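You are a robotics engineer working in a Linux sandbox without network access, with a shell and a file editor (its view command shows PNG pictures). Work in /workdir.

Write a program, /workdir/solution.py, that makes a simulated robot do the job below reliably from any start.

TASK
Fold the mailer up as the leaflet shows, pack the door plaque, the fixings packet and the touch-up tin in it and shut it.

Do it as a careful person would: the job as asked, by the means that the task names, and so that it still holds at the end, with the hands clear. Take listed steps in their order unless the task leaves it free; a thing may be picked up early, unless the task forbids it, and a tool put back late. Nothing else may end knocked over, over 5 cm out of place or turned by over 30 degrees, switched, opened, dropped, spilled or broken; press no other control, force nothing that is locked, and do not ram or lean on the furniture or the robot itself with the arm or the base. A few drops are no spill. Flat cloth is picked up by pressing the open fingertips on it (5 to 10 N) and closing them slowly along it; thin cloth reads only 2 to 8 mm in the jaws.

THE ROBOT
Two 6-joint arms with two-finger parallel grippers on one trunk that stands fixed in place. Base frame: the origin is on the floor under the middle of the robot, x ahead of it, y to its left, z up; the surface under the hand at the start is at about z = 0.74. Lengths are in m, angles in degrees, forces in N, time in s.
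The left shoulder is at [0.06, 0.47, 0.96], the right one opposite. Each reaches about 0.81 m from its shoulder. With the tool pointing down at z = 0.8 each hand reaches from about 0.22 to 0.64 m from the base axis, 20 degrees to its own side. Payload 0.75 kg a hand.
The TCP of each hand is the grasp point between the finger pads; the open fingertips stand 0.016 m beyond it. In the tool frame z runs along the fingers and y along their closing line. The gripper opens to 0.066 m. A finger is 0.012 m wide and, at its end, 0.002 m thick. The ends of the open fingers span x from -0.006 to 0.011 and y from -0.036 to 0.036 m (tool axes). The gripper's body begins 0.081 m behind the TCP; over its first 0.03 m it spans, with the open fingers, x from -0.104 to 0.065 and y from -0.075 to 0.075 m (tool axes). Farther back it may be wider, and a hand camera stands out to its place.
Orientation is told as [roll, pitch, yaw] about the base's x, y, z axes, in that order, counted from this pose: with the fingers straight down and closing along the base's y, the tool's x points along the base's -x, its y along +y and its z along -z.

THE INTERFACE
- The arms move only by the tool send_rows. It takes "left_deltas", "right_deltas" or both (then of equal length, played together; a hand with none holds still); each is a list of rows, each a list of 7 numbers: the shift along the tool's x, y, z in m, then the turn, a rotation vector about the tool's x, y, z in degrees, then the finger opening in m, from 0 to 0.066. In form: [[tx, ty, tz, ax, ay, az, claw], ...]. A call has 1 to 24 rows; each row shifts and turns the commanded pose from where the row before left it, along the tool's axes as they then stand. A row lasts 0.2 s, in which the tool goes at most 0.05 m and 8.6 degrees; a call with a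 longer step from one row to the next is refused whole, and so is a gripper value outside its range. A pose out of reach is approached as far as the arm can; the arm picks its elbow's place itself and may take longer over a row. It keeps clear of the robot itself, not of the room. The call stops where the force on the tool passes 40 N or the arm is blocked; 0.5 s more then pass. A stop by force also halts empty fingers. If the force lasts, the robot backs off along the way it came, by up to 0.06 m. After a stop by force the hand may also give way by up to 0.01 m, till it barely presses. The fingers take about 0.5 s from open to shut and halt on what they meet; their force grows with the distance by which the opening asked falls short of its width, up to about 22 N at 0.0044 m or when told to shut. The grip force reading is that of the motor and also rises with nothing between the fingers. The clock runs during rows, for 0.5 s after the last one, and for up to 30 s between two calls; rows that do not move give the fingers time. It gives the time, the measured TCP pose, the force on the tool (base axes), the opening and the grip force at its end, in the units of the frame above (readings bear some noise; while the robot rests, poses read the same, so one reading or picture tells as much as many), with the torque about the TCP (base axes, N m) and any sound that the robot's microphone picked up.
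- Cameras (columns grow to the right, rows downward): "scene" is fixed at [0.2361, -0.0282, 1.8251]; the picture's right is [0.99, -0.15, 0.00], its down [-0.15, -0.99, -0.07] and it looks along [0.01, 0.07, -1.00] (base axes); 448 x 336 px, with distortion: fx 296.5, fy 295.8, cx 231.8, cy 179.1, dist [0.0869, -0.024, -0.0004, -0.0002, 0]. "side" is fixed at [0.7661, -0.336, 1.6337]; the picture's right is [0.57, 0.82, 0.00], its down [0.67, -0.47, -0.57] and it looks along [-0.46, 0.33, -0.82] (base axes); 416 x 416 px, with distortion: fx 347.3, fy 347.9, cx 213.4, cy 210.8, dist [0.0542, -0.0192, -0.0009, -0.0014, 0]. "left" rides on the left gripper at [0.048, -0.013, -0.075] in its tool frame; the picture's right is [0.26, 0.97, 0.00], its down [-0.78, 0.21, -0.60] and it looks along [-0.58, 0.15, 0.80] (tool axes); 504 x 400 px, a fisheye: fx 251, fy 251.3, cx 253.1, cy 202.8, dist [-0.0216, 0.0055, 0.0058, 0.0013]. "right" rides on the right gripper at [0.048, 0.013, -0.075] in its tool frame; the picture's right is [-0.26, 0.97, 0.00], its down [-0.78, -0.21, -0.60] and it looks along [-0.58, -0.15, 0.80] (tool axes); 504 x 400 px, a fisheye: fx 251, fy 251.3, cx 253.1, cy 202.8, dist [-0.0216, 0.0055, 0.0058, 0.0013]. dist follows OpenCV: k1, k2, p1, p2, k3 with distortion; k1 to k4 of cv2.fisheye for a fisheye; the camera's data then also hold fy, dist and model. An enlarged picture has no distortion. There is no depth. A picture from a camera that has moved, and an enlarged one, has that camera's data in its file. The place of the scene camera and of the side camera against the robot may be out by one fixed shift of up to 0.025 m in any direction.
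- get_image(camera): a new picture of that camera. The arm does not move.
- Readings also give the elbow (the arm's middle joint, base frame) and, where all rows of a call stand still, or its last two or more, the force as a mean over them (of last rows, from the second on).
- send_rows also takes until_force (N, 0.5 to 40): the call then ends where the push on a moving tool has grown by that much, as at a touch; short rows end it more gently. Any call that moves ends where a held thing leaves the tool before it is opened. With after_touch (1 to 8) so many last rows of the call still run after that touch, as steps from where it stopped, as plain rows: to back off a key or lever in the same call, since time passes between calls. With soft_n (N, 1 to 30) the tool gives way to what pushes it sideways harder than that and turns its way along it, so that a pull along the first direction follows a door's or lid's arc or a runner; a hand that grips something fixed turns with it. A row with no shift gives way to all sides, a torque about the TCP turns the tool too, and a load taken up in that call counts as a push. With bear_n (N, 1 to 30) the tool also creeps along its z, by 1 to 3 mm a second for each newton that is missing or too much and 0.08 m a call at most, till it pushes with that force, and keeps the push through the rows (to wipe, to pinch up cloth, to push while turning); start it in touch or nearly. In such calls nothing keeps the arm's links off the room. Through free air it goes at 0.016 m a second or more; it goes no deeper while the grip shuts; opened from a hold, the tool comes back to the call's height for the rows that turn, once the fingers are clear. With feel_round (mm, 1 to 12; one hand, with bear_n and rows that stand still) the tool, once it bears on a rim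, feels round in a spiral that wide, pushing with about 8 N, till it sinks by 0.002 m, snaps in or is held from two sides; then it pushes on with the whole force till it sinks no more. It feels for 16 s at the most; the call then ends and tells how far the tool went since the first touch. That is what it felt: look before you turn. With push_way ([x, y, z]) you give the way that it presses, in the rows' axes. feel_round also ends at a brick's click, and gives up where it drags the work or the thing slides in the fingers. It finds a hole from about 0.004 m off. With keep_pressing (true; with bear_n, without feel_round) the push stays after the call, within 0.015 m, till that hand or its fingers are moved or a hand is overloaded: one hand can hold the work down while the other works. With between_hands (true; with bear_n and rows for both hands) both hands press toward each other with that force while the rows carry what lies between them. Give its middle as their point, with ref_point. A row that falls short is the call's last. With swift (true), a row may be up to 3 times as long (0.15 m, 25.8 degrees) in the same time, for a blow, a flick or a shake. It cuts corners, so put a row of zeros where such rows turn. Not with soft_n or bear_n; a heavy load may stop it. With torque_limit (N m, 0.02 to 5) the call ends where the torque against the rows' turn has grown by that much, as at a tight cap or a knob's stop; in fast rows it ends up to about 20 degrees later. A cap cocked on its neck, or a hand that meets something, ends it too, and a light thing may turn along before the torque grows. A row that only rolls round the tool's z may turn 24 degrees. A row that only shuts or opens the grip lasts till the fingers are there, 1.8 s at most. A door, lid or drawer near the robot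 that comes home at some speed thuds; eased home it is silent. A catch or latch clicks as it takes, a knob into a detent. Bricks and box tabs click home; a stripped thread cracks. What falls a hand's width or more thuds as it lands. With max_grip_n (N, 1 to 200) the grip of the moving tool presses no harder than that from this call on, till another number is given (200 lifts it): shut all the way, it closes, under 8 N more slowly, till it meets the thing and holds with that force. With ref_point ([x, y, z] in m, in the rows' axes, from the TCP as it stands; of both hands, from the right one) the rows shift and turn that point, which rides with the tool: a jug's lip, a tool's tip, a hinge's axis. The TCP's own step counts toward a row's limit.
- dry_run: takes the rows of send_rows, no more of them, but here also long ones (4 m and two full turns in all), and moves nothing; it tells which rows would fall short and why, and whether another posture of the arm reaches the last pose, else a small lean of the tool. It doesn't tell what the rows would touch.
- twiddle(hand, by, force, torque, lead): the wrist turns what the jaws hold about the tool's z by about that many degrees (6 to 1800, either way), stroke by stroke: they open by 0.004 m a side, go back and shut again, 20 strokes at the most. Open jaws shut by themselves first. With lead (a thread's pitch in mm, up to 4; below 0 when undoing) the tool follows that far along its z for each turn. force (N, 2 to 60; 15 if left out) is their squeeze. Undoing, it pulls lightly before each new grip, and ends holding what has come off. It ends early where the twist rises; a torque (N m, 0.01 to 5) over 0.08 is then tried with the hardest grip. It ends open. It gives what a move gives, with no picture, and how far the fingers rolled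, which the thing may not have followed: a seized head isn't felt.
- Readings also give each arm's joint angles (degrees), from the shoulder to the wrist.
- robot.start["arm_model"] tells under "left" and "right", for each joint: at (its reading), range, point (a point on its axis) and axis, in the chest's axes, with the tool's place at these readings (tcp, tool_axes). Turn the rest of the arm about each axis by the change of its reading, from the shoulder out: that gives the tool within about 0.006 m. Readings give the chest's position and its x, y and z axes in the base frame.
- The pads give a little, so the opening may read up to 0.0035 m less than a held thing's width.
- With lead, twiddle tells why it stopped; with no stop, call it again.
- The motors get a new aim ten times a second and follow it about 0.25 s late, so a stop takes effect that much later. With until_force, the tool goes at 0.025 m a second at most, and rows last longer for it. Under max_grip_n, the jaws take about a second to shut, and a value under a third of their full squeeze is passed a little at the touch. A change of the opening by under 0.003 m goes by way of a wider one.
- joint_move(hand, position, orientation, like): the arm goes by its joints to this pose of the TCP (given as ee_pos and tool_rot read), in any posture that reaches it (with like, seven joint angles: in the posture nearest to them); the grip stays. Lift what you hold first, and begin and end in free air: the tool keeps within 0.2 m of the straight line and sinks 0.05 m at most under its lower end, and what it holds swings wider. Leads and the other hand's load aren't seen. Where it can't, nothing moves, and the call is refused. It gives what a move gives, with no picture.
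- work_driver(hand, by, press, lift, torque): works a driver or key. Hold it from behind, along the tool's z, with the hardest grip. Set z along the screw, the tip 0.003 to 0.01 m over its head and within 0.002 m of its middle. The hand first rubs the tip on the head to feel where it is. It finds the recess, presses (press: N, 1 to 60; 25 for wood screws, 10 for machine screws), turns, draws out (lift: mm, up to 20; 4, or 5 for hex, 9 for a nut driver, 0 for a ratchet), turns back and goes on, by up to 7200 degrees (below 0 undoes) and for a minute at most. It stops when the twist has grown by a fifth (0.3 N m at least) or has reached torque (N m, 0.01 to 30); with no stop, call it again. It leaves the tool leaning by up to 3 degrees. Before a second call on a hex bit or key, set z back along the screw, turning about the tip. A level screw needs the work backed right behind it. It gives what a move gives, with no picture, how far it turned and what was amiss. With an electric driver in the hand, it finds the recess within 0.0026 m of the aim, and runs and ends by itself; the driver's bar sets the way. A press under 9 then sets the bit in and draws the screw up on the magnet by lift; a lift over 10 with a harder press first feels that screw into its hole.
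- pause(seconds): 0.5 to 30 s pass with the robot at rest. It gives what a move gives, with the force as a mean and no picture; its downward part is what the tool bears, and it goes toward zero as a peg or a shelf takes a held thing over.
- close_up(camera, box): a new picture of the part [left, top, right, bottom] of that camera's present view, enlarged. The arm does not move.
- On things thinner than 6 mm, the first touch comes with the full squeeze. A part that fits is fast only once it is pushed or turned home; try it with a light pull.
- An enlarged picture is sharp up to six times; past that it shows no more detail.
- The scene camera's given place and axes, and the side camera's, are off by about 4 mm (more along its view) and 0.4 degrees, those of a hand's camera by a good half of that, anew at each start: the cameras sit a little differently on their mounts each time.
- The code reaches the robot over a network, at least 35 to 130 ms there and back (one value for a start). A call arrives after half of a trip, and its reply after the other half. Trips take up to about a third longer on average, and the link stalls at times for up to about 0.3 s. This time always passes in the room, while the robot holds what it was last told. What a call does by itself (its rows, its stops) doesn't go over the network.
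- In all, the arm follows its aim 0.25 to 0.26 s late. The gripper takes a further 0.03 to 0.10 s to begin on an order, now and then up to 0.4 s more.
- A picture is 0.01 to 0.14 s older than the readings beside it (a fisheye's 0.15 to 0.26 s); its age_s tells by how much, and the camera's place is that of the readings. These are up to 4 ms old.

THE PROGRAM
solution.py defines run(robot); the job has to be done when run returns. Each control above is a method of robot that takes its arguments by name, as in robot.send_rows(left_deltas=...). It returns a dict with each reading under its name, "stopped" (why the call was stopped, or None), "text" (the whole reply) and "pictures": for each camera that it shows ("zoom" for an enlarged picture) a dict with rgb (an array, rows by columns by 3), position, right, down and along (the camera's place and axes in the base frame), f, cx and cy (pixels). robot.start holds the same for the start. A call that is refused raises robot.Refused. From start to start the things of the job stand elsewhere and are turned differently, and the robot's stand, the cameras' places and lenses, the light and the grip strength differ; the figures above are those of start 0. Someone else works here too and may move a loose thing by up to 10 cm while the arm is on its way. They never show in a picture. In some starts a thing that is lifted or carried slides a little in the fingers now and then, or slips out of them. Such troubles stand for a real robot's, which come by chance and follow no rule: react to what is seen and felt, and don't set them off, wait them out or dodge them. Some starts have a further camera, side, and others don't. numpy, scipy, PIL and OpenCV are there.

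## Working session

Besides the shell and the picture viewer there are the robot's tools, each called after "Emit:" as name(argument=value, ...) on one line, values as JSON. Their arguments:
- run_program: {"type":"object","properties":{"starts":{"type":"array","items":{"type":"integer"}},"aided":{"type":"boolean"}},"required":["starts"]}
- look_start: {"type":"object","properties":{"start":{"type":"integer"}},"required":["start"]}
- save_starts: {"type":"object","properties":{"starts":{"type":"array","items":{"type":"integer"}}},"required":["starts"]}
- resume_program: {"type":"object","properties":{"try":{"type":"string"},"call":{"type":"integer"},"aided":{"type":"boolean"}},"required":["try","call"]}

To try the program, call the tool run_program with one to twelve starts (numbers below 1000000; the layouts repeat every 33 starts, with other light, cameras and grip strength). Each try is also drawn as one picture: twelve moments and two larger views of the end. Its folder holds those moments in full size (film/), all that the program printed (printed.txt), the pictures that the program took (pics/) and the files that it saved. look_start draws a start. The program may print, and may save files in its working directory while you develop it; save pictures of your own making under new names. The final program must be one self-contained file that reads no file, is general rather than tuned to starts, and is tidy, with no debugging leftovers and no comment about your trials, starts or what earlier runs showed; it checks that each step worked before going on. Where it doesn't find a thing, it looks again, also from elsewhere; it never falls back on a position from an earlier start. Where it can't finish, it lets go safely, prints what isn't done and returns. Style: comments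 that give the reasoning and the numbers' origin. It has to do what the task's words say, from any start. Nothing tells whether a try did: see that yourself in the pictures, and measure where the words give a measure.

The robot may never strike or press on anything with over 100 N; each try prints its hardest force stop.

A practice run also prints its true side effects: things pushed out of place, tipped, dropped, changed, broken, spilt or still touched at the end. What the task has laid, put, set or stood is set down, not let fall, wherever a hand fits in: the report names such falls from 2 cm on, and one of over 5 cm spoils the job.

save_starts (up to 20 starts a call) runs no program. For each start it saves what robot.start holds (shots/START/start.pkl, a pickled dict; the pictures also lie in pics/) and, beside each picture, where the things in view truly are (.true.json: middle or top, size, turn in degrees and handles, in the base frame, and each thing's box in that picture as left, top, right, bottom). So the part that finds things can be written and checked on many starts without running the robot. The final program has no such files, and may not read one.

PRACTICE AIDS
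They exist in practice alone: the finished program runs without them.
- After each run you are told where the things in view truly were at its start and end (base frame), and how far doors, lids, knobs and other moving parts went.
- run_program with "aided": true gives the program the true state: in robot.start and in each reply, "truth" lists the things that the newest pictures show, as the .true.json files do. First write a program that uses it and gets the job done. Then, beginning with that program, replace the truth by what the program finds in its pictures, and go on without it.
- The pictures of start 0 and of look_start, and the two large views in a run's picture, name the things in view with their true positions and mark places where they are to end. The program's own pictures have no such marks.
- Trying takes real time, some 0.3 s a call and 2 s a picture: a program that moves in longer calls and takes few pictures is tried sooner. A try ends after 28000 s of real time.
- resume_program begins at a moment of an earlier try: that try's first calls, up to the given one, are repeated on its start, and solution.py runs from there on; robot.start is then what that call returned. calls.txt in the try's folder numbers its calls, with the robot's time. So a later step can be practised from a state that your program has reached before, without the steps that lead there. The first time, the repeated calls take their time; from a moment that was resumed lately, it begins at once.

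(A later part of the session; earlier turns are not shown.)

Emit:
run_program(starts=[9,22,30,31,41,47,38,40,45,50,61,33], aided=true)

```text
start 9: the program ran to its end; ended at 646 s after 402 calls; force stops 0; side effects: none; picture: runs/110_start9/film.png
truly, at the start (base frame, m): mailer middle [0.313, 0.031, 0.741], turned -60.0 degrees; door plaque middle [0.442, 0.286, 0.748], turned -54.0 degrees; mailer inside top [0.316, 0.033, 0.743], turned -60.0 degrees; fixings packet middle [0.285, -0.203, 0.748], turned 90.0 degrees; touch-up tin middle [0.42, -0.276, 0.748], turned -68.0 degrees; mailer back wall middle [0.388, 0.074, 0.741], turned to -0.0 degrees (shut 90.0, open 0.0); mailer lid middle [0.462, 0.116, 0.741], turned to -0.0 degrees (shut 90.0, open 0.0); mailer left back ear middle [0.33, 0.172, 0.741], turned to 0.0 degrees (shut 90.0, open 0.0); mailer left lid wing middle [0.409, 0.208, 0.741], turned to 0.0 degrees (shut 90.0, open 0.0); mailer tuck flap middle [0.532, 0.156, 0.741], turned to -0.0 degrees (shut 90.0, open 0.0); mailer left outer wall middle [0.25, 0.14, 0.741], turned to -0.0 degrees (shut 90.0, open 0.0); mailer right lid wing middle [0.514, 0.024, 0.741], turned to 0.0 degrees (shut 90.0, open 0.0); mailer right back ear middle [0.443, -0.026, 0.741], turned to 0.0 degrees (shut 90.0, open 0.0); mailer right inner wall middle [0.41, -0.14, 0.741], turned to 0.0 degrees (shut 90.0, open 0.0); mailer left wall top middle [0.232, 0.171, 0.741], turned to 0.0 degrees (shut 90.0, open 0.0); mailer right wall top middle [0.393, -0.11, 0.741], turned to 0.0 degrees (shut 90.0, open 0.0)
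truly, at the end (base frame, m): mailer middle [0.373, -0.001, 0.741], turned -84.0 degrees; door plaque middle [0.37, 0.008, 0.751], turned -85.0 degrees; mailer inside top [0.377, -0.001, 0.743], turned -84.0 degrees; fixings packet middle [0.369, 0.034, 0.767], turned 95.0 degrees; touch-up tin middle [0.38, -0.037, 0.767], turned 59.0 degrees; mailer left wall top middle [0.364, 0.089, 0.807], turned to 87.7 degrees (shut 90.0, open 0.0); mailer right wall top middle [0.382, -0.091, 0.807], turned to 78.0 degrees (shut 90.0, open 0.0); mailer right front ear middle [0.348, -0.094, 0.775], turned to 89.4 degrees (shut 90.0, open 0.0); mailer left front ear middle [0.331, 0.085, 0.775], turned to 89.4 degrees (shut 90.0, open 0.0); mailer left outer wall middle [0.364, 0.092, 0.774], turned to 89.5 degrees (shut 90.0, open 0.0); mailer right outer wall middle [0.382, -0.094, 0.774], turned to 89.6 degrees (shut 90.0, open 0.0); mailer left inner wall middle [0.364, 0.085, 0.775], turned to 91.7 degrees (shut 90.0, open 0.0); mailer right inner wall middle [0.382, -0.087, 0.776], turned to 101.2 degrees (shut 90.0, open 0.0); mailer left lid wing middle [0.375, 0.081, 0.78], turned to 91.9 degrees (shut 90.0, open 0.0); mailer left back ear middle [0.398, 0.092, 0.775], turned to 89.4 degrees (shut 90.0, open 0.0); mailer right lid wing middle [0.391, -0.081, 0.78], turned to 92.2 degrees (shut 90.0, open 0.0)
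truly, parts that move: mailer back wall turns from 90 (shut) to 0 (open) degrees: -0 at the start, -0.1 to 90.9 on the way, 83.4 at the end; mailer lid turns from 90 (shut) to 0 (open) degrees: -0 at the start, -50.5 to 99.1 on the way, 99.1 at the end; mailer left back ear turns from 90 (shut) to 0 (open) degrees: 0 at the start, 0 to 156.7 on the way, 89.4 at the end; mailer left lid wing turns from 90 (shut) to 0 (open) degrees: 0 at the start, 0 to 164.9 on the way, 91.9 at the end; mailer tuck flap turns from 90 (shut) to 0 (open) degrees: -0 at the start, -0 to 102.6 on the way, 79.5 at the end; mailer left outer wall turns from 90 (shut) to 0 (open) degrees: -0 at the start, -0 to 90.4 on the way, 89.5 at the end; mailer right lid wing turns from 90 (shut) to 0 (open) degrees: 0 at the start, -10.4 to 165.2 on the way, 92.2 at the end; mailer right back ear turns from 90 (shut) to 0 (open) degrees: 0 at the start, 0 to 157.6 on the way, 89.4 at the end
ok

start 22: the program ran to its end; ended at 691 s after 408 calls; force stops 0; side effects: none; picture: runs/110_start22/film.png
truly, at the start (base frame, m): mailer middle [0.39, 0.137, 0.742], turned -88.0 degrees; door plaque middle [0.461, 0.417, 0.748], turned 144.0 degrees; mailer inside top [0.394, 0.137, 0.743], turned -88.0 degrees; fixings packet middle [0.317, -0.137, 0.748], turned -17.0 degrees; touch-up tin middle [0.597, -0.042, 0.748], turned 175.0 degrees; mailer left inner wall middle [0.384, 0.334, 0.742], turned to 0.0 degrees (shut 90.0, open 0.0); mailer left wall top middle [0.385, 0.299, 0.742], turned to 0.0 degrees (shut 90.0, open 0.0); mailer left outer wall middle [0.386, 0.263, 0.742], turned to 0.0 degrees (shut 90.0, open 0.0); mailer left back ear middle [0.472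, 0.254, 0.742], turned to 0.0 degrees (shut 90.0, open 0.0); mailer right inner wall middle [0.396, -0.06, 0.741], turned to 0.0 degrees (shut 90.0, open 0.0); mailer right wall top middle [0.395, -0.024, 0.742], turned to 0.0 degrees (shut 90.0, open 0.0); mailer right outer wall middle [0.394, 0.011, 0.742], turned to -0.0 degrees (shut 90.0, open 0.0); mailer right front ear middle [0.308, 0.021, 0.742], turned to -0.0 degrees (shut 90.0, open 0.0); mailer left lid wing middle [0.558, 0.248, 0.742], turned to 0.0 degrees (shut 90.0, open 0.0); mailer left front ear middle [0.302, 0.248, 0.742], turned to -0.0 degrees (shut 90.0, open 0.0); mailer right back ear middle [0.479, 0.026, 0.742], turned to -0.0 degrees (shut 90.0, open 0.0)
truly, at the end (base frame, m): mailer middle [0.284, -0.008, 0.741], turned -83.0 degrees; door plaque middle [0.293, -0.008, 0.751], turned 95.0 degrees; mailer inside top [0.288, -0.007, 0.743], turned -83.0 degrees; fixings packet middle [0.296, 0.023, 0.767], turned 94.0 degrees; touch-up tin middle [0.293, -0.044, 0.767], turned -99.0 degrees; mailer right lid wing middle [0.336, -0.082, 0.86], turned to 95.7 degrees (shut 90.0, open 0.0); mailer left lid wing middle [0.317, 0.076, 0.86], turned to 97.0 degrees (shut 90.0, open 0.0); mailer left wall top middle [0.273, 0.082, 0.807], turned to 77.5 degrees (shut 90.0, open 0.0); mailer right wall top middle [0.295, -0.097, 0.807], turned to 77.8 degrees (shut 90.0, open 0.0); mailer left outer wall middle [0.272, 0.085, 0.774], turned to 89.6 degrees (shut 90.0, open 0.0); mailer right outer wall middle [0.295, -0.101, 0.774], turned to 89.6 degrees (shut 90.0, open 0.0); mailer left inner wall middle [0.273, 0.078, 0.776], turned to 101.7 degrees (shut 90.0, open 0.0); mailer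 left front ear middle [0.239, 0.078, 0.775], turned to 89.4 degrees (shut 90.0, open 0.0); mailer left back ear middle [0.307, 0.086, 0.775], turned to 89.4 degrees (shut 90.0, open 0.0); mailer right inner wall middle [0.294, -0.094, 0.776], turned to 101.4 degrees (shut 90.0, open 0.0); mailer right front ear middle [0.261, -0.101, 0.775], turned to 89.4 degrees (shut 90.0, open 0.0)
truly, parts that move: mailer left inner wall turns from 90 (shut) to 0 (open) degrees: 0 at the start, -0.1 to 111.5 on the way, 101.7 at the end; mailer left wall top turns from 90 (shut) to 0 (open) degrees: 0 at the start, 0 to 79.8 on the way, 77.5 at the end; mailer left outer wall turns from 90 (shut) to 0 (open) degrees: 0 at the start, -0.1 to 90.4 on the way, 89.6 at the end; mailer left back ear turns from 90 (shut) to 0 (open) degrees: 0 at the start, 0 to 160.6 on the way, 89.4 at the end; mailer right inner wall turns from 90 (shut) to 0 (open) degrees: 0 at the start, -0.1 to 110.6 on the way, 101.4 at the end; mailer right wall top turns from 90 (shut) to 0 (open) degrees: 0 at the start, 0 to 84.6 on the way, 77.8 at the end; mailer right outer wall turns from 90 (shut) to 0 (open) degrees: -0 at the start, -0 to 90.4 on the way, 89.6 at the end; mailer right front ear turns from 90 (shut) to 0 (open) degrees: -0 at the start, -29.2 to 160.4 on the way, 89.4 at the end
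FAILED in shut_lid: Trouble('the lid does not stay shut')

start 30: the program ran to its end; ended at 507 s after 314 calls; force stops 2, the hardest at 42 N; side effects: door plate is still touched; picture: runs/110_start30/film.png
truly, at the start (base frame, m): mailer middle [0.356, -0.012, 0.741], turned -80.0 degrees; door plaque middle [0.379, 0.424, 0.748], turned 151.0 degrees; mailer inside top [0.36, -0.011, 0.743], turned -80.0 degrees; fixings packet middle [0.566, -0.168, 0.748], turned -155.0 degrees; touch-up tin middle [0.46, -0.358, 0.748], turned 175.0 degrees; mailer left outer wall middle [0.335, 0.113, 0.741], turned to -0.0 degrees (shut 90.0, open 0.0); mailer left wall top middle [0.329, 0.148, 0.741], turned to 0.0 degrees (shut 90.0, open 0.0); mailer right wall top middle [0.384, -0.171, 0.741], turned to 0.0 degrees (shut 90.0, open 0.0); mailer right inner wall middle [0.39, -0.206, 0.741], turned to 0.0 degrees (shut 90.0, open 0.0); mailer right outer wall middle [0.378, -0.136, 0.741], turned to -0.0 degrees (shut 90.0, open 0.0); mailer left inner wall middle [0.323, 0.183, 0.741], turned to 0.0 degrees (shut 90.0, open 0.0); mailer left back ear middle [0.421, 0.115, 0.741], turned to 0.0 degrees (shut 90.0, open 0.0); mailer left front ear middle [0.253, 0.086, 0.741], turned to -0.0 degrees (shut 90.0, open 0.0); mailer right front ear middle [0.292, -0.138, 0.741], turned to -0.0 degrees (shut 90.0, open 0.0); mailer right back ear middle [0.459, -0.109, 0.741], turned to 0.0 degrees (shut 90.0, open 0.0); mailer back wall middle [0.442, 0.003, 0.741], turned to -0.0 degrees (shut 90.0, open 0.0)
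truly, at the end (base frame, m): mailer middle [0.375, 0.001, 0.741], turned -92.0 degrees; door plaque middle [0.308, 0.363, 0.748], turned 88.0 degrees; mailer inside top [0.379, 0.001, 0.743], turned -92.0 degrees; fixings packet middle [0.386, -0.442, 0.748], turned -121.0 degrees; touch-up tin middle [0.498, -0.361, 0.748], turned 153.0 degrees; mailer right wall top middle [0.371, -0.089, 0.807], turned to 80.3 degrees (shut 90.0, open 0.0); mailer right front ear middle [0.339, -0.087, 0.774], turned to 89.5 degrees (shut 90.0, open 0.0); mailer right outer wall middle [0.371, -0.092, 0.774], turned to 89.6 degrees (shut 90.0, open 0.0); mailer right inner wall middle [0.371, -0.085, 0.776], turned to 98.9 degrees (shut 90.0, open 0.0); mailer right lid wing middle [0.437, -0.082, 0.864], turned to 93.8 degrees (shut 90.0, open 0.0); mailer right back ear middle [0.404, -0.09, 0.775], turned to 89.4 degrees (shut 90.0, open 0.0); mailer front wall middle [0.319, 0.004, 0.774], turned to 86.1 degrees (shut 90.0, open 0.0); mailer lid middle [0.461, -0.002, 0.852], turned to -24.6 degrees (shut 90.0, open 0.0); mailer back wall middle [0.432, -0.001, 0.774], turned to 84.6 degrees (shut 90.0, open 0.0); mailer tuck flap middle [0.478, -0.003, 0.924], turned to 50.1 degrees (shut 90.0, open 0.0); mailer left front ear middle [0.346, 0.093, 0.774], turned to 89.4 degrees (shut 90.0, open 0.0)
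truly, parts that move: mailer left outer wall turns from 90 (shut) to 0 (open) degrees: -0 at the start, -0 to 90 on the way, 89.5 at the end; mailer left wall top turns from 90 (shut) to 0 (open) degrees: 0 at the start, 0 to 95.2 on the way, 92.8 at the end; mailer right wall top turns from 90 (shut) to 0 (open) degrees: 0 at the start, 0 to 95.9 on the way, 80.3 at the end; mailer right inner wall turns from 90 (shut) to 0 (open) degrees: 0 at the start, 0 to 106.2 on the way, 98.9 at the end; mailer right outer wall turns from 90 (shut) to 0 (open) degrees: -0 at the start, -0 to 90.4 on the way, 89.6 at the end; mailer left inner wall turns from 90 (shut) to 0 (open) degrees: 0 at the start, 0 to 99.7 on the way, 86.6 at the end; mailer left back ear turns from 90 (shut) to 0 (open) degrees: 0 at the start, 0 to 159.6 on the way, 89.4 at the end; mailer left front ear turns from 90 (shut) to 0 (open) degrees: -0 at the start, -37.7 to 159.4 on the way, 89.4 at the end
FAILED in pack_items: Trouble('stopped in row 4 (left hand): the force on the tool passed its limit at 42 N (the readings are from after the stop); the commanded pose is now the measured one')

start 31: the program ran to its end; ended at 627 s after 381 calls; force stops 1, the hardest at 40 N; side effects: none; picture: runs/110_start31/film.png
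truly, at the start (base frame, m): mailer middle [0.298, -0.017, 0.741], turned -104.0 degrees; door plaque middle [0.433, 0.394, 0.748], turned -149.0 degrees; mailer inside top [0.302, -0.018, 0.743], turned -104.0 degrees; fixings packet middle [0.399, -0.238, 0.748], turned 16.0 degrees; touch-up tin middle [0.497, -0.404, 0.748], turned -79.0 degrees; mailer right lid wing middle [0.439, -0.161, 0.741], turned to 0.0 degrees (shut 90.0, open 0.0); mailer right back ear middle [0.353, -0.148, 0.741], turned to 0.0 degrees (shut 90.0, open 0.0); mailer right inner wall middle [0.251, -0.209, 0.741], turned to 0.0 degrees (shut 90.0, open 0.0); mailer right wall top middle [0.259, -0.175, 0.741], turned to 0.0 degrees (shut 90.0, open 0.0); mailer right outer wall middle [0.268, -0.14, 0.741], turned to -0.0 degrees (shut 90.0, open 0.0); mailer lid middle [0.464, -0.058, 0.741], turned to -0.0 degrees (shut 90.0, open 0.0); mailer left front ear middle [0.242, 0.113, 0.741], turned to -0.0 degrees (shut 90.0, open 0.0); mailer left outer wall middle [0.328, 0.105, 0.741], turned to -0.0 degrees (shut 90.0, open 0.0); mailer left wall top middle [0.336, 0.14, 0.741], turned to 0.0 degrees (shut 90.0, open 0.0); mailer tuck flap middle [0.543, -0.078, 0.741], turned to -0.0 degrees (shut 90.0, open 0.0); mailer front wall middle [0.214, 0.003, 0.741], turned to -0.0 degrees (shut 90.0, open 0.0)
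truly, at the end (base frame, m): mailer middle [0.301, -0.011, 0.741], turned -87.0 degrees; door plaque middle [0.325, -0.001, 0.751], turned 92.0 degrees; mailer inside top [0.305, -0.011, 0.743], turned -87.0 degrees; fixings packet middle [0.334, 0.025, 0.767], turned 93.0 degrees; touch-up tin middle [0.336, -0.048, 0.767], turned 177.0 degrees; mailer right wall top middle [0.306, -0.102, 0.807], turned to 79.6 degrees (shut 90.0, open 0.0); mailer left wall top middle [0.297, 0.079, 0.807], turned to 86.2 degrees (shut 90.0, open 0.0); mailer right front ear middle [0.273, -0.103, 0.775], turned to 89.4 degrees (shut 90.0, open 0.0); mailer right outer wall middle [0.306, -0.105, 0.774], turned to 89.6 degrees (shut 90.0, open 0.0); mailer right inner wall middle [0.306, -0.098, 0.776], turned to 99.6 degrees (shut 90.0, open 0.0); mailer right lid wing middle [0.316, -0.092, 0.78], turned to 91.8 degrees (shut 90.0, open 0.0); mailer right back ear middle [0.34, -0.1, 0.775], turned to 89.4 degrees (shut 90.0, open 0.0); mailer left outer wall middle [0.297, 0.082, 0.774], turned to 89.5 degrees (shut 90.0, open 0.0); mailer left front ear middle [0.263, 0.077, 0.775], turned to 89.4 degrees (shut 90.0, open 0.0); mailer left back ear middle [0.331, 0.08, 0.775], turned to 89.4 degrees (shut 90.0, open 0.0); mailer left inner wall middle [0.297, 0.075, 0.775], turned to 93.2 degrees (shut 90.0, open 0.0)
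truly, parts that move: mailer right lid wing turns from 90 (shut) to 0 (open) degrees: 0 at the start, -10.6 to 165.1 on the way, 91.8 at the end; mailer right back ear turns from 90 (shut) to 0 (open) degrees: 0 at the start, 0 to 164.4 on the way, 89.4 at the end; mailer right inner wall turns from 90 (shut) to 0 (open) degrees: 0 at the start, 0 to 107 on the way, 99.6 at the end; mailer right wall top turns from 90 (shut) to 0 (open) degrees: 0 at the start, 0 to 88.9 on the way, 79.6 at the end; mailer right outer wall turns from 90 (shut) to 0 (open) degrees: -0 at the start, -0.1 to 90.4 on the way, 89.6 at the end; mailer lid turns from 90 (shut) to 0 (open) degrees: -0 at the start, -48.2 to 99.3 on the way, 99.3 at the end; mailer left front ear turns from 90 (shut) to 0 (open) degrees: -0 at the start, -40 to 161.4 on the way, 89.4 at the end; mailer left outer wall turns from 90 (shut) to 0 (open) degrees: -0 at the start, -0 to 90.4 on the way, 89.5 at the end
ok

start 41: the program ran to its end; ended at 609 s after 361 calls; force stops 6, the hardest at 42 N; side effects: mailer lid is still touched; mailer flap is still touched; picture: runs/110_start41/film.png
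truly, at the start (base frame, m): mailer middle [0.289, -0.03, 0.741], turned -78.0 degrees; door plaque middle [0.52, 0.224, 0.748], turned 157.0 degrees; mailer inside top [0.292, -0.029, 0.743], turned -78.0 degrees; fixings packet middle [0.574, -0.38, 0.748], turned 175.0 degrees; touch-up tin middle [0.463, -0.189, 0.748], turned 29.0 degrees; mailer right inner wall middle [0.329, -0.223, 0.741], turned to 0.0 degrees (shut 90.0, open 0.0); mailer right wall top middle [0.321, -0.188, 0.741], turned to 0.0 degrees (shut 90.0, open 0.0); mailer right outer wall middle [0.314, -0.153, 0.741], turned to -0.0 degrees (shut 90.0, open 0.0); mailer right back ear middle [0.395, -0.124, 0.741], turned to 0.0 degrees (shut 90.0, open 0.0); mailer right front ear middle [0.228, -0.158, 0.741], turned to -0.0 degrees (shut 90.0, open 0.0); mailer right lid wing middle [0.478, -0.099, 0.741], turned to 0.0 degrees (shut 90.0, open 0.0); mailer back wall middle [0.373, -0.012, 0.741], turned to -0.0 degrees (shut 90.0, open 0.0); mailer front wall middle [0.204, -0.047, 0.741], turned to -0.0 degrees (shut 90.0, open 0.0); mailer left outer wall middle [0.263, 0.094, 0.741], turned to -0.0 degrees (shut 90.0, open 0.0); mailer lid middle [0.456, 0.005, 0.741], turned to -0.0 degrees (shut 90.0, open 0.0); mailer left back ear middle [0.349, 0.099, 0.741], turned to 0.0 degrees (shut 90.0, open 0.0)
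truly, at the end (base frame, m): mailer middle [0.311, 0.0, 0.742], turned -95.0 degrees; door plaque middle [0.309, 0.004, 0.752], turned 84.0 degrees; mailer inside top [0.315, 0.0, 0.744], turned -95.0 degrees; fixings packet middle [0.315, 0.039, 0.768], turned -97.0 degrees; touch-up tin middle [0.314, -0.036, 0.768], turned -178.0 degrees; mailer tuck flap middle [0.323, 0.0, 0.91], turned to 75.7 degrees (shut 90.0, open 0.0); mailer lid middle [0.362, -0.004, 0.858], turned to 19.0 degrees (shut 90.0, open 0.0); mailer back wall middle [0.369, -0.005, 0.774], turned to 83.3 degrees (shut 90.0, open 0.0); mailer right lid wing middle [0.332, -0.081, 0.853], turned to 95.3 degrees (shut 90.0, open 0.0); mailer right back ear middle [0.337, -0.092, 0.776], turned to 89.4 degrees (shut 90.0, open 0.0); mailer left lid wing middle [0.346, 0.078, 0.853], turned to 93.5 degrees (shut 90.0, open 0.0); mailer right wall top middle [0.304, -0.09, 0.809], turned to 79.0 degrees (shut 90.0, open 0.0); mailer right inner wall middle [0.304, -0.086, 0.777], turned to 100.2 degrees (shut 90.0, open 0.0); mailer right outer wall middle [0.303, -0.093, 0.776], turned to 89.6 degrees (shut 90.0, open 0.0); mailer left back ear middle [0.352, 0.087, 0.775], turned to 89.4 degrees (shut 90.0, open 0.0); mailer front wall middle [0.254, 0.005, 0.775], turned to 84.0 degrees (shut 90.0, open 0.0)
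truly, parts that move: mailer right inner wall turns from 90 (shut) to 0 (open) degrees: 0 at the start, 0 to 110 on the way, 100.2 at the end; mailer right wall top turns from 90 (shut) to 0 (open) degrees: 0 at the start, 0 to 86.9 on the way, 79 at the end; mailer right outer wall turns from 90 (shut) to 0 (open) degrees: -0 at the start, -0 to 90.4 on the way, 89.6 at the end; mailer right back ear turns from 90 (shut) to 0 (open) degrees: 0 at the start, 0 to 159.7 on the way, 89.4 at the end; mailer right front ear turns from 90 (shut) to 0 (open) degrees: -0 at the start, -39 to 163.9 on the way, 89.4 at the end; mailer right lid wing turns from 90 (shut) to 0 (open) degrees: 0 at the start, -22.2 to 166.7 on the way, 95.3 at the end; mailer back wall turns from 90 (shut) to 0 (open) degrees: -0 at the start, -0.1 to 90.8 on the way, 83.3 at the end; mailer front wall turns from 90 (shut) to 0 (open) degrees: -0 at the start, -0 to 151.7 on the way, 84 at the end
FAILED in shut_lid: Trouble('stopped in row 4 (left hand): the force on the tool passed its limit at 41 N (the readings are from after the stop); the commanded pose is now the measured one')

start 47: the program ran to its end; ended at 272 s after 181 calls; force stops 0; side effects: mailer back is still touched; mailer right dust is still touched; mailer right back ear is still touched; mailer left side is still touched; mailer left inner is still touched; picture: runs/110_start47/film.png
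truly, at the start (base frame, m): mailer middle [0.278, 0.001, 0.741], turned -83.0 degrees; door plaque middle [0.465, 0.377, 0.748], turned 162.0 degrees; mailer inside top [0.282, 0.001, 0.743], turned -83.0 degrees; fixings packet middle [0.541, -0.153, 0.748], turned 17.0 degrees; touch-up tin middle [0.436, -0.398, 0.748], turned 71.0 degrees; mailer left back ear middle [0.348, 0.124, 0.741], turned to 0.0 degrees (shut 90.0, open 0.0); mailer back wall middle [0.364, 0.011, 0.741], turned to -0.0 degrees (shut 90.0, open 0.0); mailer left outer wall middle [0.262, 0.126, 0.741], turned to -0.0 degrees (shut 90.0, open 0.0); mailer left lid wing middle [0.435, 0.127, 0.741], turned to 0.0 degrees (shut 90.0, open 0.0); mailer left wall top middle [0.258, 0.161, 0.741], turned to 0.0 degrees (shut 90.0, open 0.0); mailer lid middle [0.448, 0.022, 0.741], turned to -0.0 degrees (shut 90.0, open 0.0); mailer left inner wall middle [0.254, 0.196, 0.741], turned to 0.0 degrees (shut 90.0, open 0.0); mailer right inner wall middle [0.303, -0.195, 0.741], turned to 0.0 degrees (shut 90.0, open 0.0); mailer left front ear middle [0.18, 0.103, 0.741], turned to -0.0 degrees (shut 90.0, open 0.0); mailer right wall top middle [0.299, -0.16, 0.741], turned to 0.0 degrees (shut 90.0, open 0.0); mailer front wall middle [0.193, -0.01, 0.741], turned to -0.0 degrees (shut 90.0, open 0.0)
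truly, at the end (base frame, m): mailer middle [0.369, 0.009, 0.741], turned -94.0 degrees; door plaque middle [0.3, 0.36, 0.748], turned -149.0 degrees; mailer inside top [0.373, 0.008, 0.743], turned -94.0 degrees; fixings packet middle [0.515, -0.458, 0.748], turned -30.0 degrees; touch-up tin middle [0.389, -0.444, 0.748], turned 72.0 degrees; mailer left inner wall middle [0.375, 0.095, 0.776], turned to 101.1 degrees (shut 90.0, open 0.0); mailer left outer wall middle [0.375, 0.101, 0.774], turned to 90.4 degrees (shut 90.0, open 0.0); mailer left front ear middle [0.341, 0.101, 0.775], turned to 90.0 degrees (shut 90.0, open 0.0); mailer left wall top middle [0.375, 0.098, 0.807], turned to 79.3 degrees (shut 90.0, open 0.0); mailer right back ear middle [0.415, -0.109, 0.773], turned to -0.0 degrees (shut 90.0, open 0.0); mailer left back ear middle [0.407, 0.096, 0.774], turned to 89.9 degrees (shut 90.0, open 0.0); mailer right lid wing middle [0.424, -0.102, 0.858], turned to 2.1 degrees (shut 90.0, open 0.0); mailer right outer wall middle [0.359, -0.117, 0.742], turned to 0.9 degrees (shut 90.0, open 0.0); mailer back wall middle [0.424, 0.004, 0.774], turned to 87.5 degrees (shut 90.0, open 0.0); mailer front wall middle [0.311, 0.013, 0.773], turned to 82.7 degrees (shut 90.0, open 0.0); mailer right wall top middle [0.356, -0.153, 0.742], turned to 0.1 degrees (shut 90.0, open 0.0)
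truly, parts that move: mailer left back ear turns from 90 (shut) to 0 (open) degrees: 0 at the start, 0 to 156.6 on the way, 89.9 at the end; mailer back wall turns from 90 (shut) to 0 (open) degrees: -0 at the start, -0.1 to 88.4 on the way, 87.5 at the end; mailer left outer wall turns from 90 (shut) to 0 (open) degrees: -0 at the start, -0 to 90.4 on the way, 90.4 at the end; mailer left lid wing turns from 90 (shut) to 0 (open) degrees: 0 at the start, 0 to 0.2 on the way, 0.2 at the end; mailer left wall top turns from 90 (shut) to 0 (open) degrees: 0 at the start, 0 to 79.3 on the way, 79.3 at the end; mailer lid turns from 90 (shut) to 0 (open) degrees: -0 at the start, -7.9 to 10.3 on the way, -3 at the end; mailer left inner wall turns from 90 (shut) to 0 (open) degrees: 0 at the start, 0 to 111 on the way, 101.1 at the end; mailer right inner wall turns from 90 (shut) to 0 (open) degrees: 0 at the start, 0 to 0 on the way, 0 at the end
FAILED in hand_over: Trouble("the left wall's tabs do not click")

start 38: the program ran to its end; ended at 175 s after 118 calls; force stops 0; side effects: mailer back is still touched; mailer lid is still touched; picture: runs/110_start38/film.png
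truly, at the start (base frame, m): mailer middle [0.265, -0.021, 0.741], turned -77.0 degrees; door plaque middle [0.302, 0.376, 0.748], turned 155.0 degrees; mailer inside top [0.269, -0.02, 0.743], turned -77.0 degrees; fixings packet middle [0.289, -0.426, 0.748], turned -122.0 degrees; touch-up tin middle [0.353, -0.333, 0.748], turned -156.0 degrees; mailer back wall middle [0.349, -0.001, 0.741], turned to -0.0 degrees (shut 90.0, open 0.0); mailer left back ear middle [0.322, 0.11, 0.741], turned to 0.0 degrees (shut 90.0, open 0.0); mailer lid middle [0.432, 0.019, 0.741], turned to -0.0 degrees (shut 90.0, open 0.0); mailer left lid wing middle [0.407, 0.122, 0.741], turned to 0.0 degrees (shut 90.0, open 0.0); mailer left outer wall middle [0.236, 0.102, 0.741], turned to -0.0 degrees (shut 90.0, open 0.0); mailer right back ear middle [0.374, -0.112, 0.741], turned to 0.0 degrees (shut 90.0, open 0.0); mailer left wall top middle [0.228, 0.137, 0.741], turned to 0.0 degrees (shut 90.0, open 0.0); mailer tuck flap middle [0.511, 0.038, 0.741], turned to -0.0 degrees (shut 90.0, open 0.0); mailer right lid wing middle [0.456, -0.084, 0.741], turned to 0.0 degrees (shut 90.0, open 0.0); mailer left inner wall middle [0.219, 0.171, 0.741], turned to 0.0 degrees (shut 90.0, open 0.0); mailer front wall middle [0.181, -0.041, 0.741], turned to 0.0 degrees (shut 90.0, open 0.0)
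truly, at the end (base frame, m): mailer middle [0.38, 0.007, 0.742], turned -99.0 degrees; door plaque middle [0.302, 0.376, 0.748], turned 155.0 degrees; mailer inside top [0.384, 0.007, 0.743], turned -99.0 degrees; fixings packet middle [0.289, -0.426, 0.748], turned -122.0 degrees; touch-up tin middle [0.391, -0.441, 0.748], turned -175.0 degrees; mailer right back ear middle [0.418, -0.114, 0.772], turned to 1.0 degrees (shut 90.0, open 0.0); mailer right lid wing middle [0.424, -0.107, 0.859], turned to 5.1 degrees (shut 90.0, open 0.0); mailer right outer wall middle [0.36, -0.117, 0.742], turned to 0.1 degrees (shut 90.0, open 0.0); mailer front wall middle [0.324, 0.016, 0.774], turned to 85.8 degrees (shut 90.0, open 0.0); mailer back wall middle [0.436, -0.002, 0.774], turned to 84.2 degrees (shut 90.0, open 0.0); mailer lid middle [0.443, -0.003, 0.858], turned to 2.3 degrees (shut 90.0, open 0.0); mailer right wall top middle [0.354, -0.153, 0.742], turned to 0.1 degrees (shut 90.0, open 0.0); mailer right front ear middle [0.301, -0.095, 0.772], turned to -12.1 degrees (shut 90.0, open 0.0); mailer right inner wall middle [0.349, -0.187, 0.742], turned to -0.0 degrees (shut 90.0, open 0.0); mailer tuck flap middle [0.448, -0.004, 0.94], turned to 0.1 degrees (shut 90.0, open 0.0); mailer left front ear middle [0.337, 0.129, 0.772], turned to -12.1 degrees (shut 90.0, open 0.0)
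truly, parts that move: mailer back wall turns from 90 (shut) to 0 (open) degrees: -0 at the start, -0.1 to 84.4 on the way, 84.2 at the end; mailer left back ear turns from 90 (shut) to 0 (open) degrees: 0 at the start, 0 to 0.2 on the way, 0.2 at the end; mailer lid turns from 90 (shut) to 0 (open) degrees: -0 at the start, -0.2 to 9.4 on the way, 2.3 at the end; mailer left lid wing turns from 90 (shut) to 0 (open) degrees: 0 at the start, 0 to 0.2 on the way, 0.2 at the end; mailer left outer wall turns from 90 (shut) to 0 (open) degrees: -0 at the start, -0 to 1 on the way, 0 at the end; mailer right back ear turns from 90 (shut) to 0 (open) degrees: 0 at the start, 0 to 1.4 on the way, 1 at the end; mailer left wall top turns from 90 (shut) to 0 (open) degrees: 0 at the start, 0 to 0.1 on the way, 0.1 at the end; mailer tuck flap turns from 90 (shut) to 0 (open) degrees: -0 at the start, -0 to 0.1 on the way, 0.1 at the end
FAILED in raise_front: Trouble('the front crease stands at 75 degrees, not 76 to 100')

start 40: the program ran to its end; ended at 125 s after 92 calls; force stops 0; side effects: mailer is still touched; mailer back is still touched; mailer lid is still touched; mailer right dust is still touched; mailer right back ear is still touched; picture: runs/110_start40/film.png
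truly, at the start (base frame, m): mailer middle [0.28, -0.018, 0.741], turned -79.0 degrees; door plaque middle [0.461, 0.282, 0.748], turned 5.0 degrees; mailer inside top [0.284, -0.018, 0.743], turned -79.0 degrees; fixings packet middle [0.263, -0.335, 0.748], turned 150.0 degrees; touch-up tin middle [0.466, -0.322, 0.748], turned -9.0 degrees; mailer left back ear middle [0.341, 0.11, 0.741], turned to 0.0 degrees (shut 90.0, open 0.0); mailer back wall middle [0.365, -0.001, 0.741], turned to -0.0 degrees (shut 90.0, open 0.0); mailer left outer wall middle [0.255, 0.105, 0.741], turned to -0.0 degrees (shut 90.0, open 0.0); mailer left lid wing middle [0.427, 0.119, 0.741], turned to 0.0 degrees (shut 90.0, open 0.0); mailer left wall top middle [0.248, 0.14, 0.741], turned to 0.0 degrees (shut 90.0, open 0.0); mailer lid middle [0.448, 0.015, 0.741], turned to -0.0 degrees (shut 90.0, open 0.0); mailer left inner wall middle [0.241, 0.175, 0.741], turned to 0.0 degrees (shut 90.0, open 0.0); mailer left front ear middle [0.174, 0.076, 0.741], turned to -0.0 degrees (shut 90.0, open 0.0); mailer right inner wall middle [0.319, -0.212, 0.741], turned to 0.0 degrees (shut 90.0, open 0.0); mailer front wall middle [0.195, -0.035, 0.741], turned to 0.0 degrees (shut 90.0, open 0.0); mailer right wall top middle [0.312, -0.177, 0.741], turned to 0.0 degrees (shut 90.0, open 0.0)
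truly, at the end (base frame, m): mailer middle [0.304, -0.029, 0.741], turned -114.0 degrees; door plaque middle [0.294, 0.361, 0.748], turned 30.0 degrees; mailer inside top [0.308, -0.03, 0.743], turned -114.0 degrees; fixings packet middle [0.263, -0.335, 0.748], turned 150.0 degrees; touch-up tin middle [0.466, -0.322, 0.748], turned -9.0 degrees; mailer right back ear middle [0.322, -0.161, 0.768], turned to 1.3 degrees (shut 90.0, open 0.0); mailer right lid wing middle [0.376, -0.177, 0.834], turned to 12.5 degrees (shut 90.0, open 0.0); mailer back wall middle [0.369, -0.058, 0.769], turned to 57.4 degrees (shut 90.0, open 0.0); mailer right outer wall middle [0.253, -0.144, 0.742], turned to 0.1 degrees (shut 90.0, open 0.0); mailer lid middle [0.422, -0.082, 0.83], turned to -18.0 degrees (shut 90.0, open 0.0); mailer right wall top middle [0.238, -0.177, 0.742], turned to 0.1 degrees (shut 90.0, open 0.0); mailer front wall middle [0.225, 0.006, 0.742], turned to 0.1 degrees (shut 90.0, open 0.0); mailer right front ear middle [0.18, -0.098, 0.742], turned to 0.0 degrees (shut 90.0, open 0.0); mailer right inner wall middle [0.224, -0.209, 0.742], turned to 0.0 degrees (shut 90.0, open 0.0); mailer left back ear middle [0.415, 0.046, 0.768], turned to 0.2 degrees (shut 90.0, open 0.0); mailer tuck flap middle [0.48, -0.107, 0.881], turned to 0.1 degrees (shut 90.0, open 0.0)
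truly, parts that move: mailer left back ear turns from 90 (shut) to 0 (open) degrees: 0 at the start, 0 to 0.2 on the way, 0.2 at the end; mailer back wall turns from 90 (shut) to 0 (open) degrees: -0 at the start, -0.1 to 58.4 on the way, 57.4 at the end; mailer left outer wall turns from 90 (shut) to 0 (open) degrees: -0 at the start, -0 to -0 on the way, 0 at the end; mailer left lid wing turns from 90 (shut) to 0 (open) degrees: 0 at the start, 0 to 0.2 on the way, 0.2 at the end; mailer left wall top turns from 90 (shut) to 0 (open) degrees: 0 at the start, 0 to 0.9 on the way, 0.9 at the end; mailer lid turns from 90 (shut) to 0 (open) degrees: -0 at the start, -18.5 to 10.1 on the way, -18 at the end; mailer left inner wall turns from 90 (shut) to 0 (open) degrees: 0 at the start, 0 to 0 on the way, -0 at the end; mailer left front ear turns from 90 (shut) to 0 (open) degrees: -0 at the start, -0 to 0.1 on the way, 0.1 at the end
FAILED in pinch_back: Trouble('the back crease stands at 47 degrees, not 48 to 72')

start 45: the program ran to its end; ended at 180 s after 123 calls; force stops 0; side effects: mailer back is still touched; mailer lid is still touched; picture: runs/110_start45/film.png
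truly, at the start (base frame, m): mailer middle [0.299, -0.043, 0.741], turned -107.0 degrees; door plaque middle [0.526, 0.261, 0.748], turned -25.0 degrees; mailer inside top [0.303, -0.045, 0.743], turned -107.0 degrees; fixings packet middle [0.486, -0.368, 0.748], turned 53.0 degrees; touch-up tin middle [0.381, -0.275, 0.748], turned 39.0 degrees; mailer left outer wall middle [0.335, 0.077, 0.741], turned to -0.0 degrees (shut 90.0, open 0.0); mailer left wall top middle [0.345, 0.112, 0.741], turned to 0.0 degrees (shut 90.0, open 0.0); mailer left back ear middle [0.413, 0.041, 0.741], turned to 0.0 degrees (shut 90.0, open 0.0); mailer left inner wall middle [0.355, 0.145, 0.741], turned to 0.0 degrees (shut 90.0, open 0.0); mailer left front ear middle [0.25, 0.09, 0.741], turned to -0.0 degrees (shut 90.0, open 0.0); mailer back wall middle [0.382, -0.068, 0.741], turned to -0.0 degrees (shut 90.0, open 0.0); mailer front wall middle [0.216, -0.019, 0.741], turned to -0.0 degrees (shut 90.0, open 0.0); mailer left lid wing middle [0.493, 0.009, 0.741], turned to 0.0 degrees (shut 90.0, open 0.0); mailer right back ear middle [0.348, -0.177, 0.741], turned to 0.0 degrees (shut 90.0, open 0.0); mailer right lid wing middle [0.433, -0.194, 0.741], turned to 0.0 degrees (shut 90.0, open 0.0); mailer lid middle [0.463, -0.093, 0.741], turned to -0.0 degrees (shut 90.0, open 0.0)
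truly, at the end (base frame, m): mailer middle [0.38, 0.002, 0.742], turned -96.0 degrees; door plaque middle [0.297, 0.358, 0.748], turned 29.0 degrees; mailer inside top [0.384, 0.002, 0.743], turned -96.0 degrees; fixings packet middle [0.486, -0.368, 0.748], turned 53.0 degrees; touch-up tin middle [0.383, -0.44, 0.748], turned -3.0 degrees; mailer right back ear middle [0.422, -0.117, 0.773], turned to 1.2 degrees (shut 90.0, open 0.0); mailer right lid wing middle [0.425, -0.11, 0.859], turned to 0.7 degrees (shut 90.0, open 0.0); mailer right outer wall middle [0.366, -0.123, 0.742], turned to 0.3 degrees (shut 90.0, open 0.0); mailer front wall middle [0.324, 0.008, 0.774], turned to 86.0 degrees (shut 90.0, open 0.0); mailer back wall middle [0.435, -0.004, 0.774], turned to 88.6 degrees (shut 90.0, open 0.0); mailer lid middle [0.437, -0.004, 0.859], turned to 0.1 degrees (shut 90.0, open 0.0); mailer right wall top middle [0.362, -0.159, 0.742], turned to 0.3 degrees (shut 90.0, open 0.0); mailer right front ear middle [0.307, -0.104, 0.772], turned to -12.5 degrees (shut 90.0, open 0.0); mailer right inner wall middle [0.359, -0.194, 0.742], turned to -0.1 degrees (shut 90.0, open 0.0); mailer tuck flap middle [0.438, -0.004, 0.94], turned to 0.1 degrees (shut 90.0, open 0.0); mailer left front ear middle [0.331, 0.121, 0.772], turned to -12.5 degrees (shut 90.0, open 0.0)
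truly, parts that move: mailer left outer wall turns from 90 (shut) to 0 (open) degrees: -0 at the start, -0 to 0.8 on the way, 0.1 at the end; mailer left wall top turns from 90 (shut) to 0 (open) degrees: 0 at the start, 0 to 0.1 on the way, 0.1 at the end; mailer left back ear turns from 90 (shut) to 0 (open) degrees: 0 at the start, 0 to 0.2 on the way, 0.1 at the end; mailer left inner wall turns from 90 (shut) to 0 (open) degrees: 0 at the start, 0 to 0 on the way, 0 at the end; mailer left front ear turns from 90 (shut) to 0 (open) degrees: -0 at the start, -30.8 to 0.1 on the way, -12.5 at the end; mailer back wall turns from 90 (shut) to 0 (open) degrees: -0 at the start, -0.1 to 88.7 on the way, 88.6 at the end; mailer front wall turns from 90 (shut) to 0 (open) degrees: -0 at the start, -0 to 149.6 on the way, 86 at the end; mailer left lid wing turns from 90 (shut) to 0 (open) degrees: 0 at the start, 0 to 0.2 on the way, 0.2 at the end
FAILED in raise_front: Trouble('the front crease stands at 75 degrees, not 76 to 100')

start 50: the program ran to its end; ended at 735 s after 446 calls; force stops 0; side effects: none; picture: runs/110_start50/film.png
truly, at the start (base frame, m): mailer middle [0.341, -0.031, 0.741], turned -83.0 degrees; door plaque middle [0.524, 0.259, 0.748], turned 60.0 degrees; mailer inside top [0.345, -0.031, 0.743], turned -83.0 degrees; fixings packet middle [0.558, -0.198, 0.748], turned -167.0 degrees; touch-up tin middle [0.342, -0.34, 0.748], turned -84.0 degrees; mailer left outer wall middle [0.325, 0.094, 0.741], turned to -0.0 degrees (shut 90.0, open 0.0); mailer left wall top middle [0.32, 0.129, 0.741], turned to 0.0 degrees (shut 90.0, open 0.0); mailer left inner wall middle [0.316, 0.164, 0.741], turned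 to 0.0 degrees (shut 90.0, open 0.0); mailer left back ear middle [0.411, 0.093, 0.741], turned to 0.0 degrees (shut 90.0, open 0.0); mailer right inner wall middle [0.366, -0.227, 0.741], turned to 0.0 degrees (shut 90.0, open 0.0); mailer left front ear middle [0.242, 0.071, 0.741], turned to -0.0 degrees (shut 90.0, open 0.0); mailer right wall top middle [0.362, -0.192, 0.741], turned to 0.0 degrees (shut 90.0, open 0.0); mailer right outer wall middle [0.357, -0.156, 0.741], turned to -0.0 degrees (shut 90.0, open 0.0); mailer back wall middle [0.427, -0.02, 0.741], turned to -0.0 degrees (shut 90.0, open 0.0); mailer front wall middle [0.255, -0.042, 0.741], turned to 0.0 degrees (shut 90.0, open 0.0); mailer right back ear middle [0.44, -0.133, 0.741], turned to 0.0 degrees (shut 90.0, open 0.0)
truly, at the end (base frame, m): mailer middle [0.291, -0.007, 0.741], turned -85.0 degrees; door plaque middle [0.299, -0.005, 0.751], turned -84.0 degrees; mailer inside top [0.295, -0.007, 0.743], turned -85.0 degrees; fixings packet middle [0.287, 0.026, 0.767], turned -84.0 degrees; touch-up tin middle [0.299, -0.042, 0.767], turned 85.0 degrees; mailer right lid wing middle [0.341, -0.083, 0.861], turned to 94.8 degrees (shut 90.0, open 0.0); mailer left lid wing middle [0.328, 0.075, 0.861], turned to 96.4 degrees (shut 90.0, open 0.0); mailer right wall top middle [0.299, -0.097, 0.807], turned to 78.7 degrees (shut 90.0, open 0.0); mailer left wall top middle [0.284, 0.083, 0.807], turned to 81.5 degrees (shut 90.0, open 0.0); mailer left outer wall middle [0.283, 0.086, 0.774], turned to 89.6 degrees (shut 90.0, open 0.0); mailer right outer wall middle [0.299, -0.1, 0.774], turned to 89.6 degrees (shut 90.0, open 0.0); mailer right inner wall middle [0.298, -0.093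, 0.776], turned to 100.5 degrees (shut 90.0, open 0.0); mailer left back ear middle [0.318, 0.085, 0.775], turned to 89.5 degrees (shut 90.0, open 0.0); mailer left inner wall middle [0.284, 0.079, 0.776], turned to 97.8 degrees (shut 90.0, open 0.0); mailer right back ear middle [0.333, -0.094, 0.775], turned to 89.4 degrees (shut 90.0, open 0.0); mailer right front ear middle [0.266, -0.1, 0.775], turned to 89.4 degrees (shut 90.0, open 0.0)
truly, parts that move: mailer left outer wall turns from 90 (shut) to 0 (open) degrees: -0 at the start, -0 to 90.4 on the way, 89.6 at the end; mailer left wall top turns from 90 (shut) to 0 (open) degrees: 0 at the start, 0 to 90.6 on the way, 81.5 at the end; mailer left inner wall turns from 90 (shut) to 0 (open) degrees: 0 at the start, 0 to 107.8 on the way, 97.8 at the end; mailer left back ear turns from 90 (shut) to 0 (open) degrees: 0 at the start, 0 to 159.5 on the way, 89.5 at the end; mailer right inner wall turns from 90 (shut) to 0 (open) degrees: 0 at the start, 0 to 110.9 on the way, 100.5 at the end; mailer left front ear turns from 90 (shut) to 0 (open) degrees: -0 at the start, -34.1 to 163.2 on the way, 89.4 at the end; mailer right wall top turns from 90 (shut) to 0 (open) degrees: 0 at the start, 0 to 86.2 on the way, 78.7 at the end; mailer right outer wall turns from 90 (shut) to 0 (open) degrees: -0 at the start, -0 to 90.4 on the way, 89.6 at the end
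FAILED in shut_lid: Trouble('the lid does not stay shut')

start 61: the program ran to its end; ended at 358 s after 228 calls; force stops 2, the hardest at 40 N; side effects: mailer back is still touched; mailer right dust is still touched; mailer right back ear is still touched; mailer left side is still touched; mailer left inner is still touched; picture: runs/110_start61/film.png
truly, at the start (base frame, m): mailer middle [0.34, 0.017, 0.741], turned -53.0 degrees; door plaque middle [0.458, 0.372, 0.748], turned 145.0 degrees; mailer inside top [0.343, 0.019, 0.743], turned -53.0 degrees; fixings packet middle [0.447, -0.291, 0.748], turned -122.0 degrees; touch-up tin middle [0.351, -0.233, 0.748], turned 139.0 degrees; mailer right front ear middle [0.34, -0.125, 0.741], turned to -0.0 degrees (shut 90.0, open 0.0); mailer right inner wall middle [0.458, -0.141, 0.741], turned to 0.0 degrees (shut 90.0, open 0.0); mailer right wall top middle [0.437, -0.113, 0.741], turned to 0.0 degrees (shut 90.0, open 0.0); mailer right outer wall middle [0.416, -0.084, 0.741], turned to -0.0 degrees (shut 90.0, open 0.0); mailer front wall middle [0.271, -0.035, 0.741], turned to 0.0 degrees (shut 90.0, open 0.0); mailer right back ear middle [0.476, -0.023, 0.741], turned to 0.0 degrees (shut 90.0, open 0.0); mailer left outer wall middle [0.264, 0.118, 0.741], turned to -0.0 degrees (shut 90.0, open 0.0); mailer left wall top middle [0.243, 0.146, 0.741], turned to 0.0 degrees (shut 90.0, open 0.0); mailer left inner wall middle [0.222, 0.175, 0.741], turned to 0.0 degrees (shut 90.0, open 0.0); mailer left back ear middle [0.34, 0.159, 0.741], turned to 0.0 degrees (shut 90.0, open 0.0); mailer left front ear middle [0.204, 0.057, 0.741], turned to -0.0 degrees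 (shut 90.0, open 0.0)
truly, at the end (base frame, m): mailer middle [0.362, -0.003, 0.741], turned -91.0 degrees; door plaque middle [0.299, 0.367, 0.748], turned 90.0 degrees; mailer inside top [0.366, -0.003, 0.743], turned -91.0 degrees; fixings packet middle [0.504, -0.365, 0.748], turned 150.0 degrees; touch-up tin middle [0.394, -0.441, 0.748], turned 98.0 degrees; mailer left inner wall middle [0.363, 0.084, 0.776], turned to 103.5 degrees (shut 90.0, open 0.0); mailer left outer wall middle [0.363, 0.09, 0.774], turned to 90.4 degrees (shut 90.0, open 0.0); mailer left front ear middle [0.329, 0.087, 0.775], turned to 90.0 degrees (shut 90.0, open 0.0); mailer left wall top middle [0.363, 0.086, 0.807], turned to 76.8 degrees (shut 90.0, open 0.0); mailer left back ear middle [0.394, 0.086, 0.773], turned to 90.0 degrees (shut 90.0, open 0.0); mailer right back ear middle [0.415, -0.117, 0.773], turned to 1.4 degrees (shut 90.0, open 0.0); mailer right lid wing middle [0.415, -0.11, 0.859], turned to 6.8 degrees (shut 90.0, open 0.0); mailer right outer wall middle [0.36, -0.129, 0.742], turned to 0.5 degrees (shut 90.0, open 0.0); mailer back wall middle [0.417, -0.004, 0.774], turned to 88.6 degrees (shut 90.0, open 0.0); mailer front wall middle [0.304, -0.002, 0.773], turned to 82.6 degrees (shut 90.0, open 0.0); mailer left lid wing middle [0.42, 0.102, 0.859], turned to 1.1 degrees (shut 90.0, open 0.0)
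truly, parts that move: mailer right front ear turns from 90 (shut) to 0 (open) degrees: -0 at the start, -36.1 to 0.5 on the way, -10.9 at the end; mailer right inner wall turns from 90 (shut) to 0 (open) degrees: 0 at the start, -0.1 to 0 on the way, -0.1 at the end; mailer right wall top turns from 90 (shut) to 0 (open) degrees: 0 at the start, 0 to 0.2 on the way, 0.1 at the end; mailer right outer wall turns from 90 (shut) to 0 (open) degrees: -0 at the start, -0 to 2.7 on the way, 0.5 at the end; mailer front wall turns from 90 (shut) to 0 (open) degrees: 0 at the start, 0 to 150.9 on the way, 82.6 at the end; mailer right back ear turns from 90 (shut) to 0 (open) degrees: 0 at the start, 0 to 1.8 on the way, 1.4 at the end; mailer left outer wall turns from 90 (shut) to 0 (open) degrees: -0 at the start, -0.1 to 90.4 on the way, 90.4 at the end; mailer left wall top turns from 90 (shut) to 0 (open) degrees: 0 at the start, 0 to 76.8 on the way, 76.8 at the end
FAILED in hand_over: Trouble("the left wall's tabs do not click")

start 33: the program ran to its end; ended at 222 s after 147 calls; force stops 1, the hardest at 40 N; side effects: mailer back is still touched; mailer lid is still touched; mailer right dust is still touched; mailer right back ear is still touched; picture: runs/110_start33/film.png
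truly, at the start (base frame, m): mailer middle [0.3, 0.076, 0.741], turned -76.0 degrees; door plaque middle [0.421, 0.374, 0.748], turned 89.0 degrees; mailer inside top [0.304, 0.077, 0.743], turned -76.0 degrees; fixings packet middle [0.468, -0.234, 0.748], turned -146.0 degrees; touch-up tin middle [0.256, -0.315, 0.748], turned 53.0 degrees; mailer left back ear middle [0.356, 0.207, 0.741], turned to 0.0 degrees (shut 90.0, open 0.0); mailer left lid wing middle [0.441, 0.22, 0.741], turned to 0.0 degrees (shut 90.0, open 0.0); mailer back wall middle [0.384, 0.096, 0.741], turned to -0.0 degrees (shut 90.0, open 0.0); mailer lid middle [0.467, 0.117, 0.741], turned to -0.0 degrees (shut 90.0, open 0.0); mailer left outer wall middle [0.27, 0.198, 0.741], turned to -0.0 degrees (shut 90.0, open 0.0); mailer left wall top middle [0.262, 0.233, 0.741], turned to 0.0 degrees (shut 90.0, open 0.0); mailer left inner wall middle [0.253, 0.267, 0.741], turned to 0.0 degrees (shut 90.0, open 0.0); mailer right inner wall middle [0.347, -0.116, 0.741], turned to 0.0 degrees (shut 90.0, open 0.0); mailer right wall top middle [0.339, -0.081, 0.741], turned to 0.0 degrees (shut 90.0, open 0.0); mailer tuck flap middle [0.546, 0.136, 0.741], turned to -0.0 degrees (shut 90.0, open 0.0); mailer right outer wall middle [0.33, -0.047, 0.741], turned to -0.0 degrees (shut 90.0, open 0.0)
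truly, at the end (base frame, m): mailer middle [0.377, -0.001, 0.742], turned -93.0 degrees; door plaque middle [0.301, 0.36, 0.748], turned -149.0 degrees; mailer inside top [0.381, -0.002, 0.743], turned -93.0 degrees; fixings packet middle [0.497, -0.364, 0.748], turned 150.0 degrees; touch-up tin middle [0.386, -0.441, 0.748], turned 56.0 degrees; mailer right back ear middle [0.426, -0.118, 0.772], turned to 0.7 degrees (shut 90.0, open 0.0); mailer right lid wing middle [0.434, -0.111, 0.859], turned to 4.8 degrees (shut 90.0, open 0.0); mailer right outer wall middle [0.37, -0.127, 0.742], turned to 0.8 degrees (shut 90.0, open 0.0); mailer back wall middle [0.433, -0.004, 0.774], turned to 86.6 degrees (shut 90.0, open 0.0); mailer left inner wall middle [0.388, 0.195, 0.742], turned to -0.1 degrees (shut 90.0, open 0.0); mailer right wall top middle [0.368, -0.163, 0.742], turned to 0.1 degrees (shut 90.0, open 0.0); mailer left wall top middle [0.386, 0.16, 0.742], turned to 0.3 degrees (shut 90.0, open 0.0); mailer lid middle [0.442, -0.005, 0.858], turned to -4.6 degrees (shut 90.0, open 0.0); mailer left front ear middle [0.34, 0.1, 0.778], turned to 66.8 degrees (shut 90.0, open 0.0); mailer left outer wall middle [0.384, 0.124, 0.742], turned to 0.1 degrees (shut 90.0, open 0.0); mailer right inner wall middle [0.366, -0.198, 0.743], turned to -0.1 degrees (shut 90.0, open 0.0)
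truly, parts that move: mailer left back ear turns from 90 (shut) to 0 (open) degrees: 0 at the start, 0 to 0.1 on the way, 0.1 at the end; mailer left lid wing turns from 90 (shut) to 0 (open) degrees: 0 at the start, 0 to 0.2 on the way, 0.2 at the end; mailer back wall turns from 90 (shut) to 0 (open) degrees: -0 at the start, -0.1 to 87.6 on the way, 86.6 at the end; mailer lid turns from 90 (shut) to 0 (open) degrees: -0 at the start, -6.3 to 9.6 on the way, -4.6 at the end; mailer left outer wall turns from 90 (shut) to 0 (open) degrees: -0 at the start, -0 to 1.1 on the way, 0.1 at the end; mailer left wall top turns from 90 (shut) to 0 (open) degrees: 0 at the start, 0 to 0.4 on the way, 0.3 at the end; mailer left inner wall turns from 90 (shut) to 0 (open) degrees: 0 at the start, -0.1 to 0 on the way, -0.1 at the end; mailer right inner wall turns from 90 (shut) to 0 (open) degrees: 0 at the start, -0.1 to 0 on the way, -0.1 at the end
FAILED in left_side: Trouble('the left hand cannot reach [0.3 0.2 0.8]')
```

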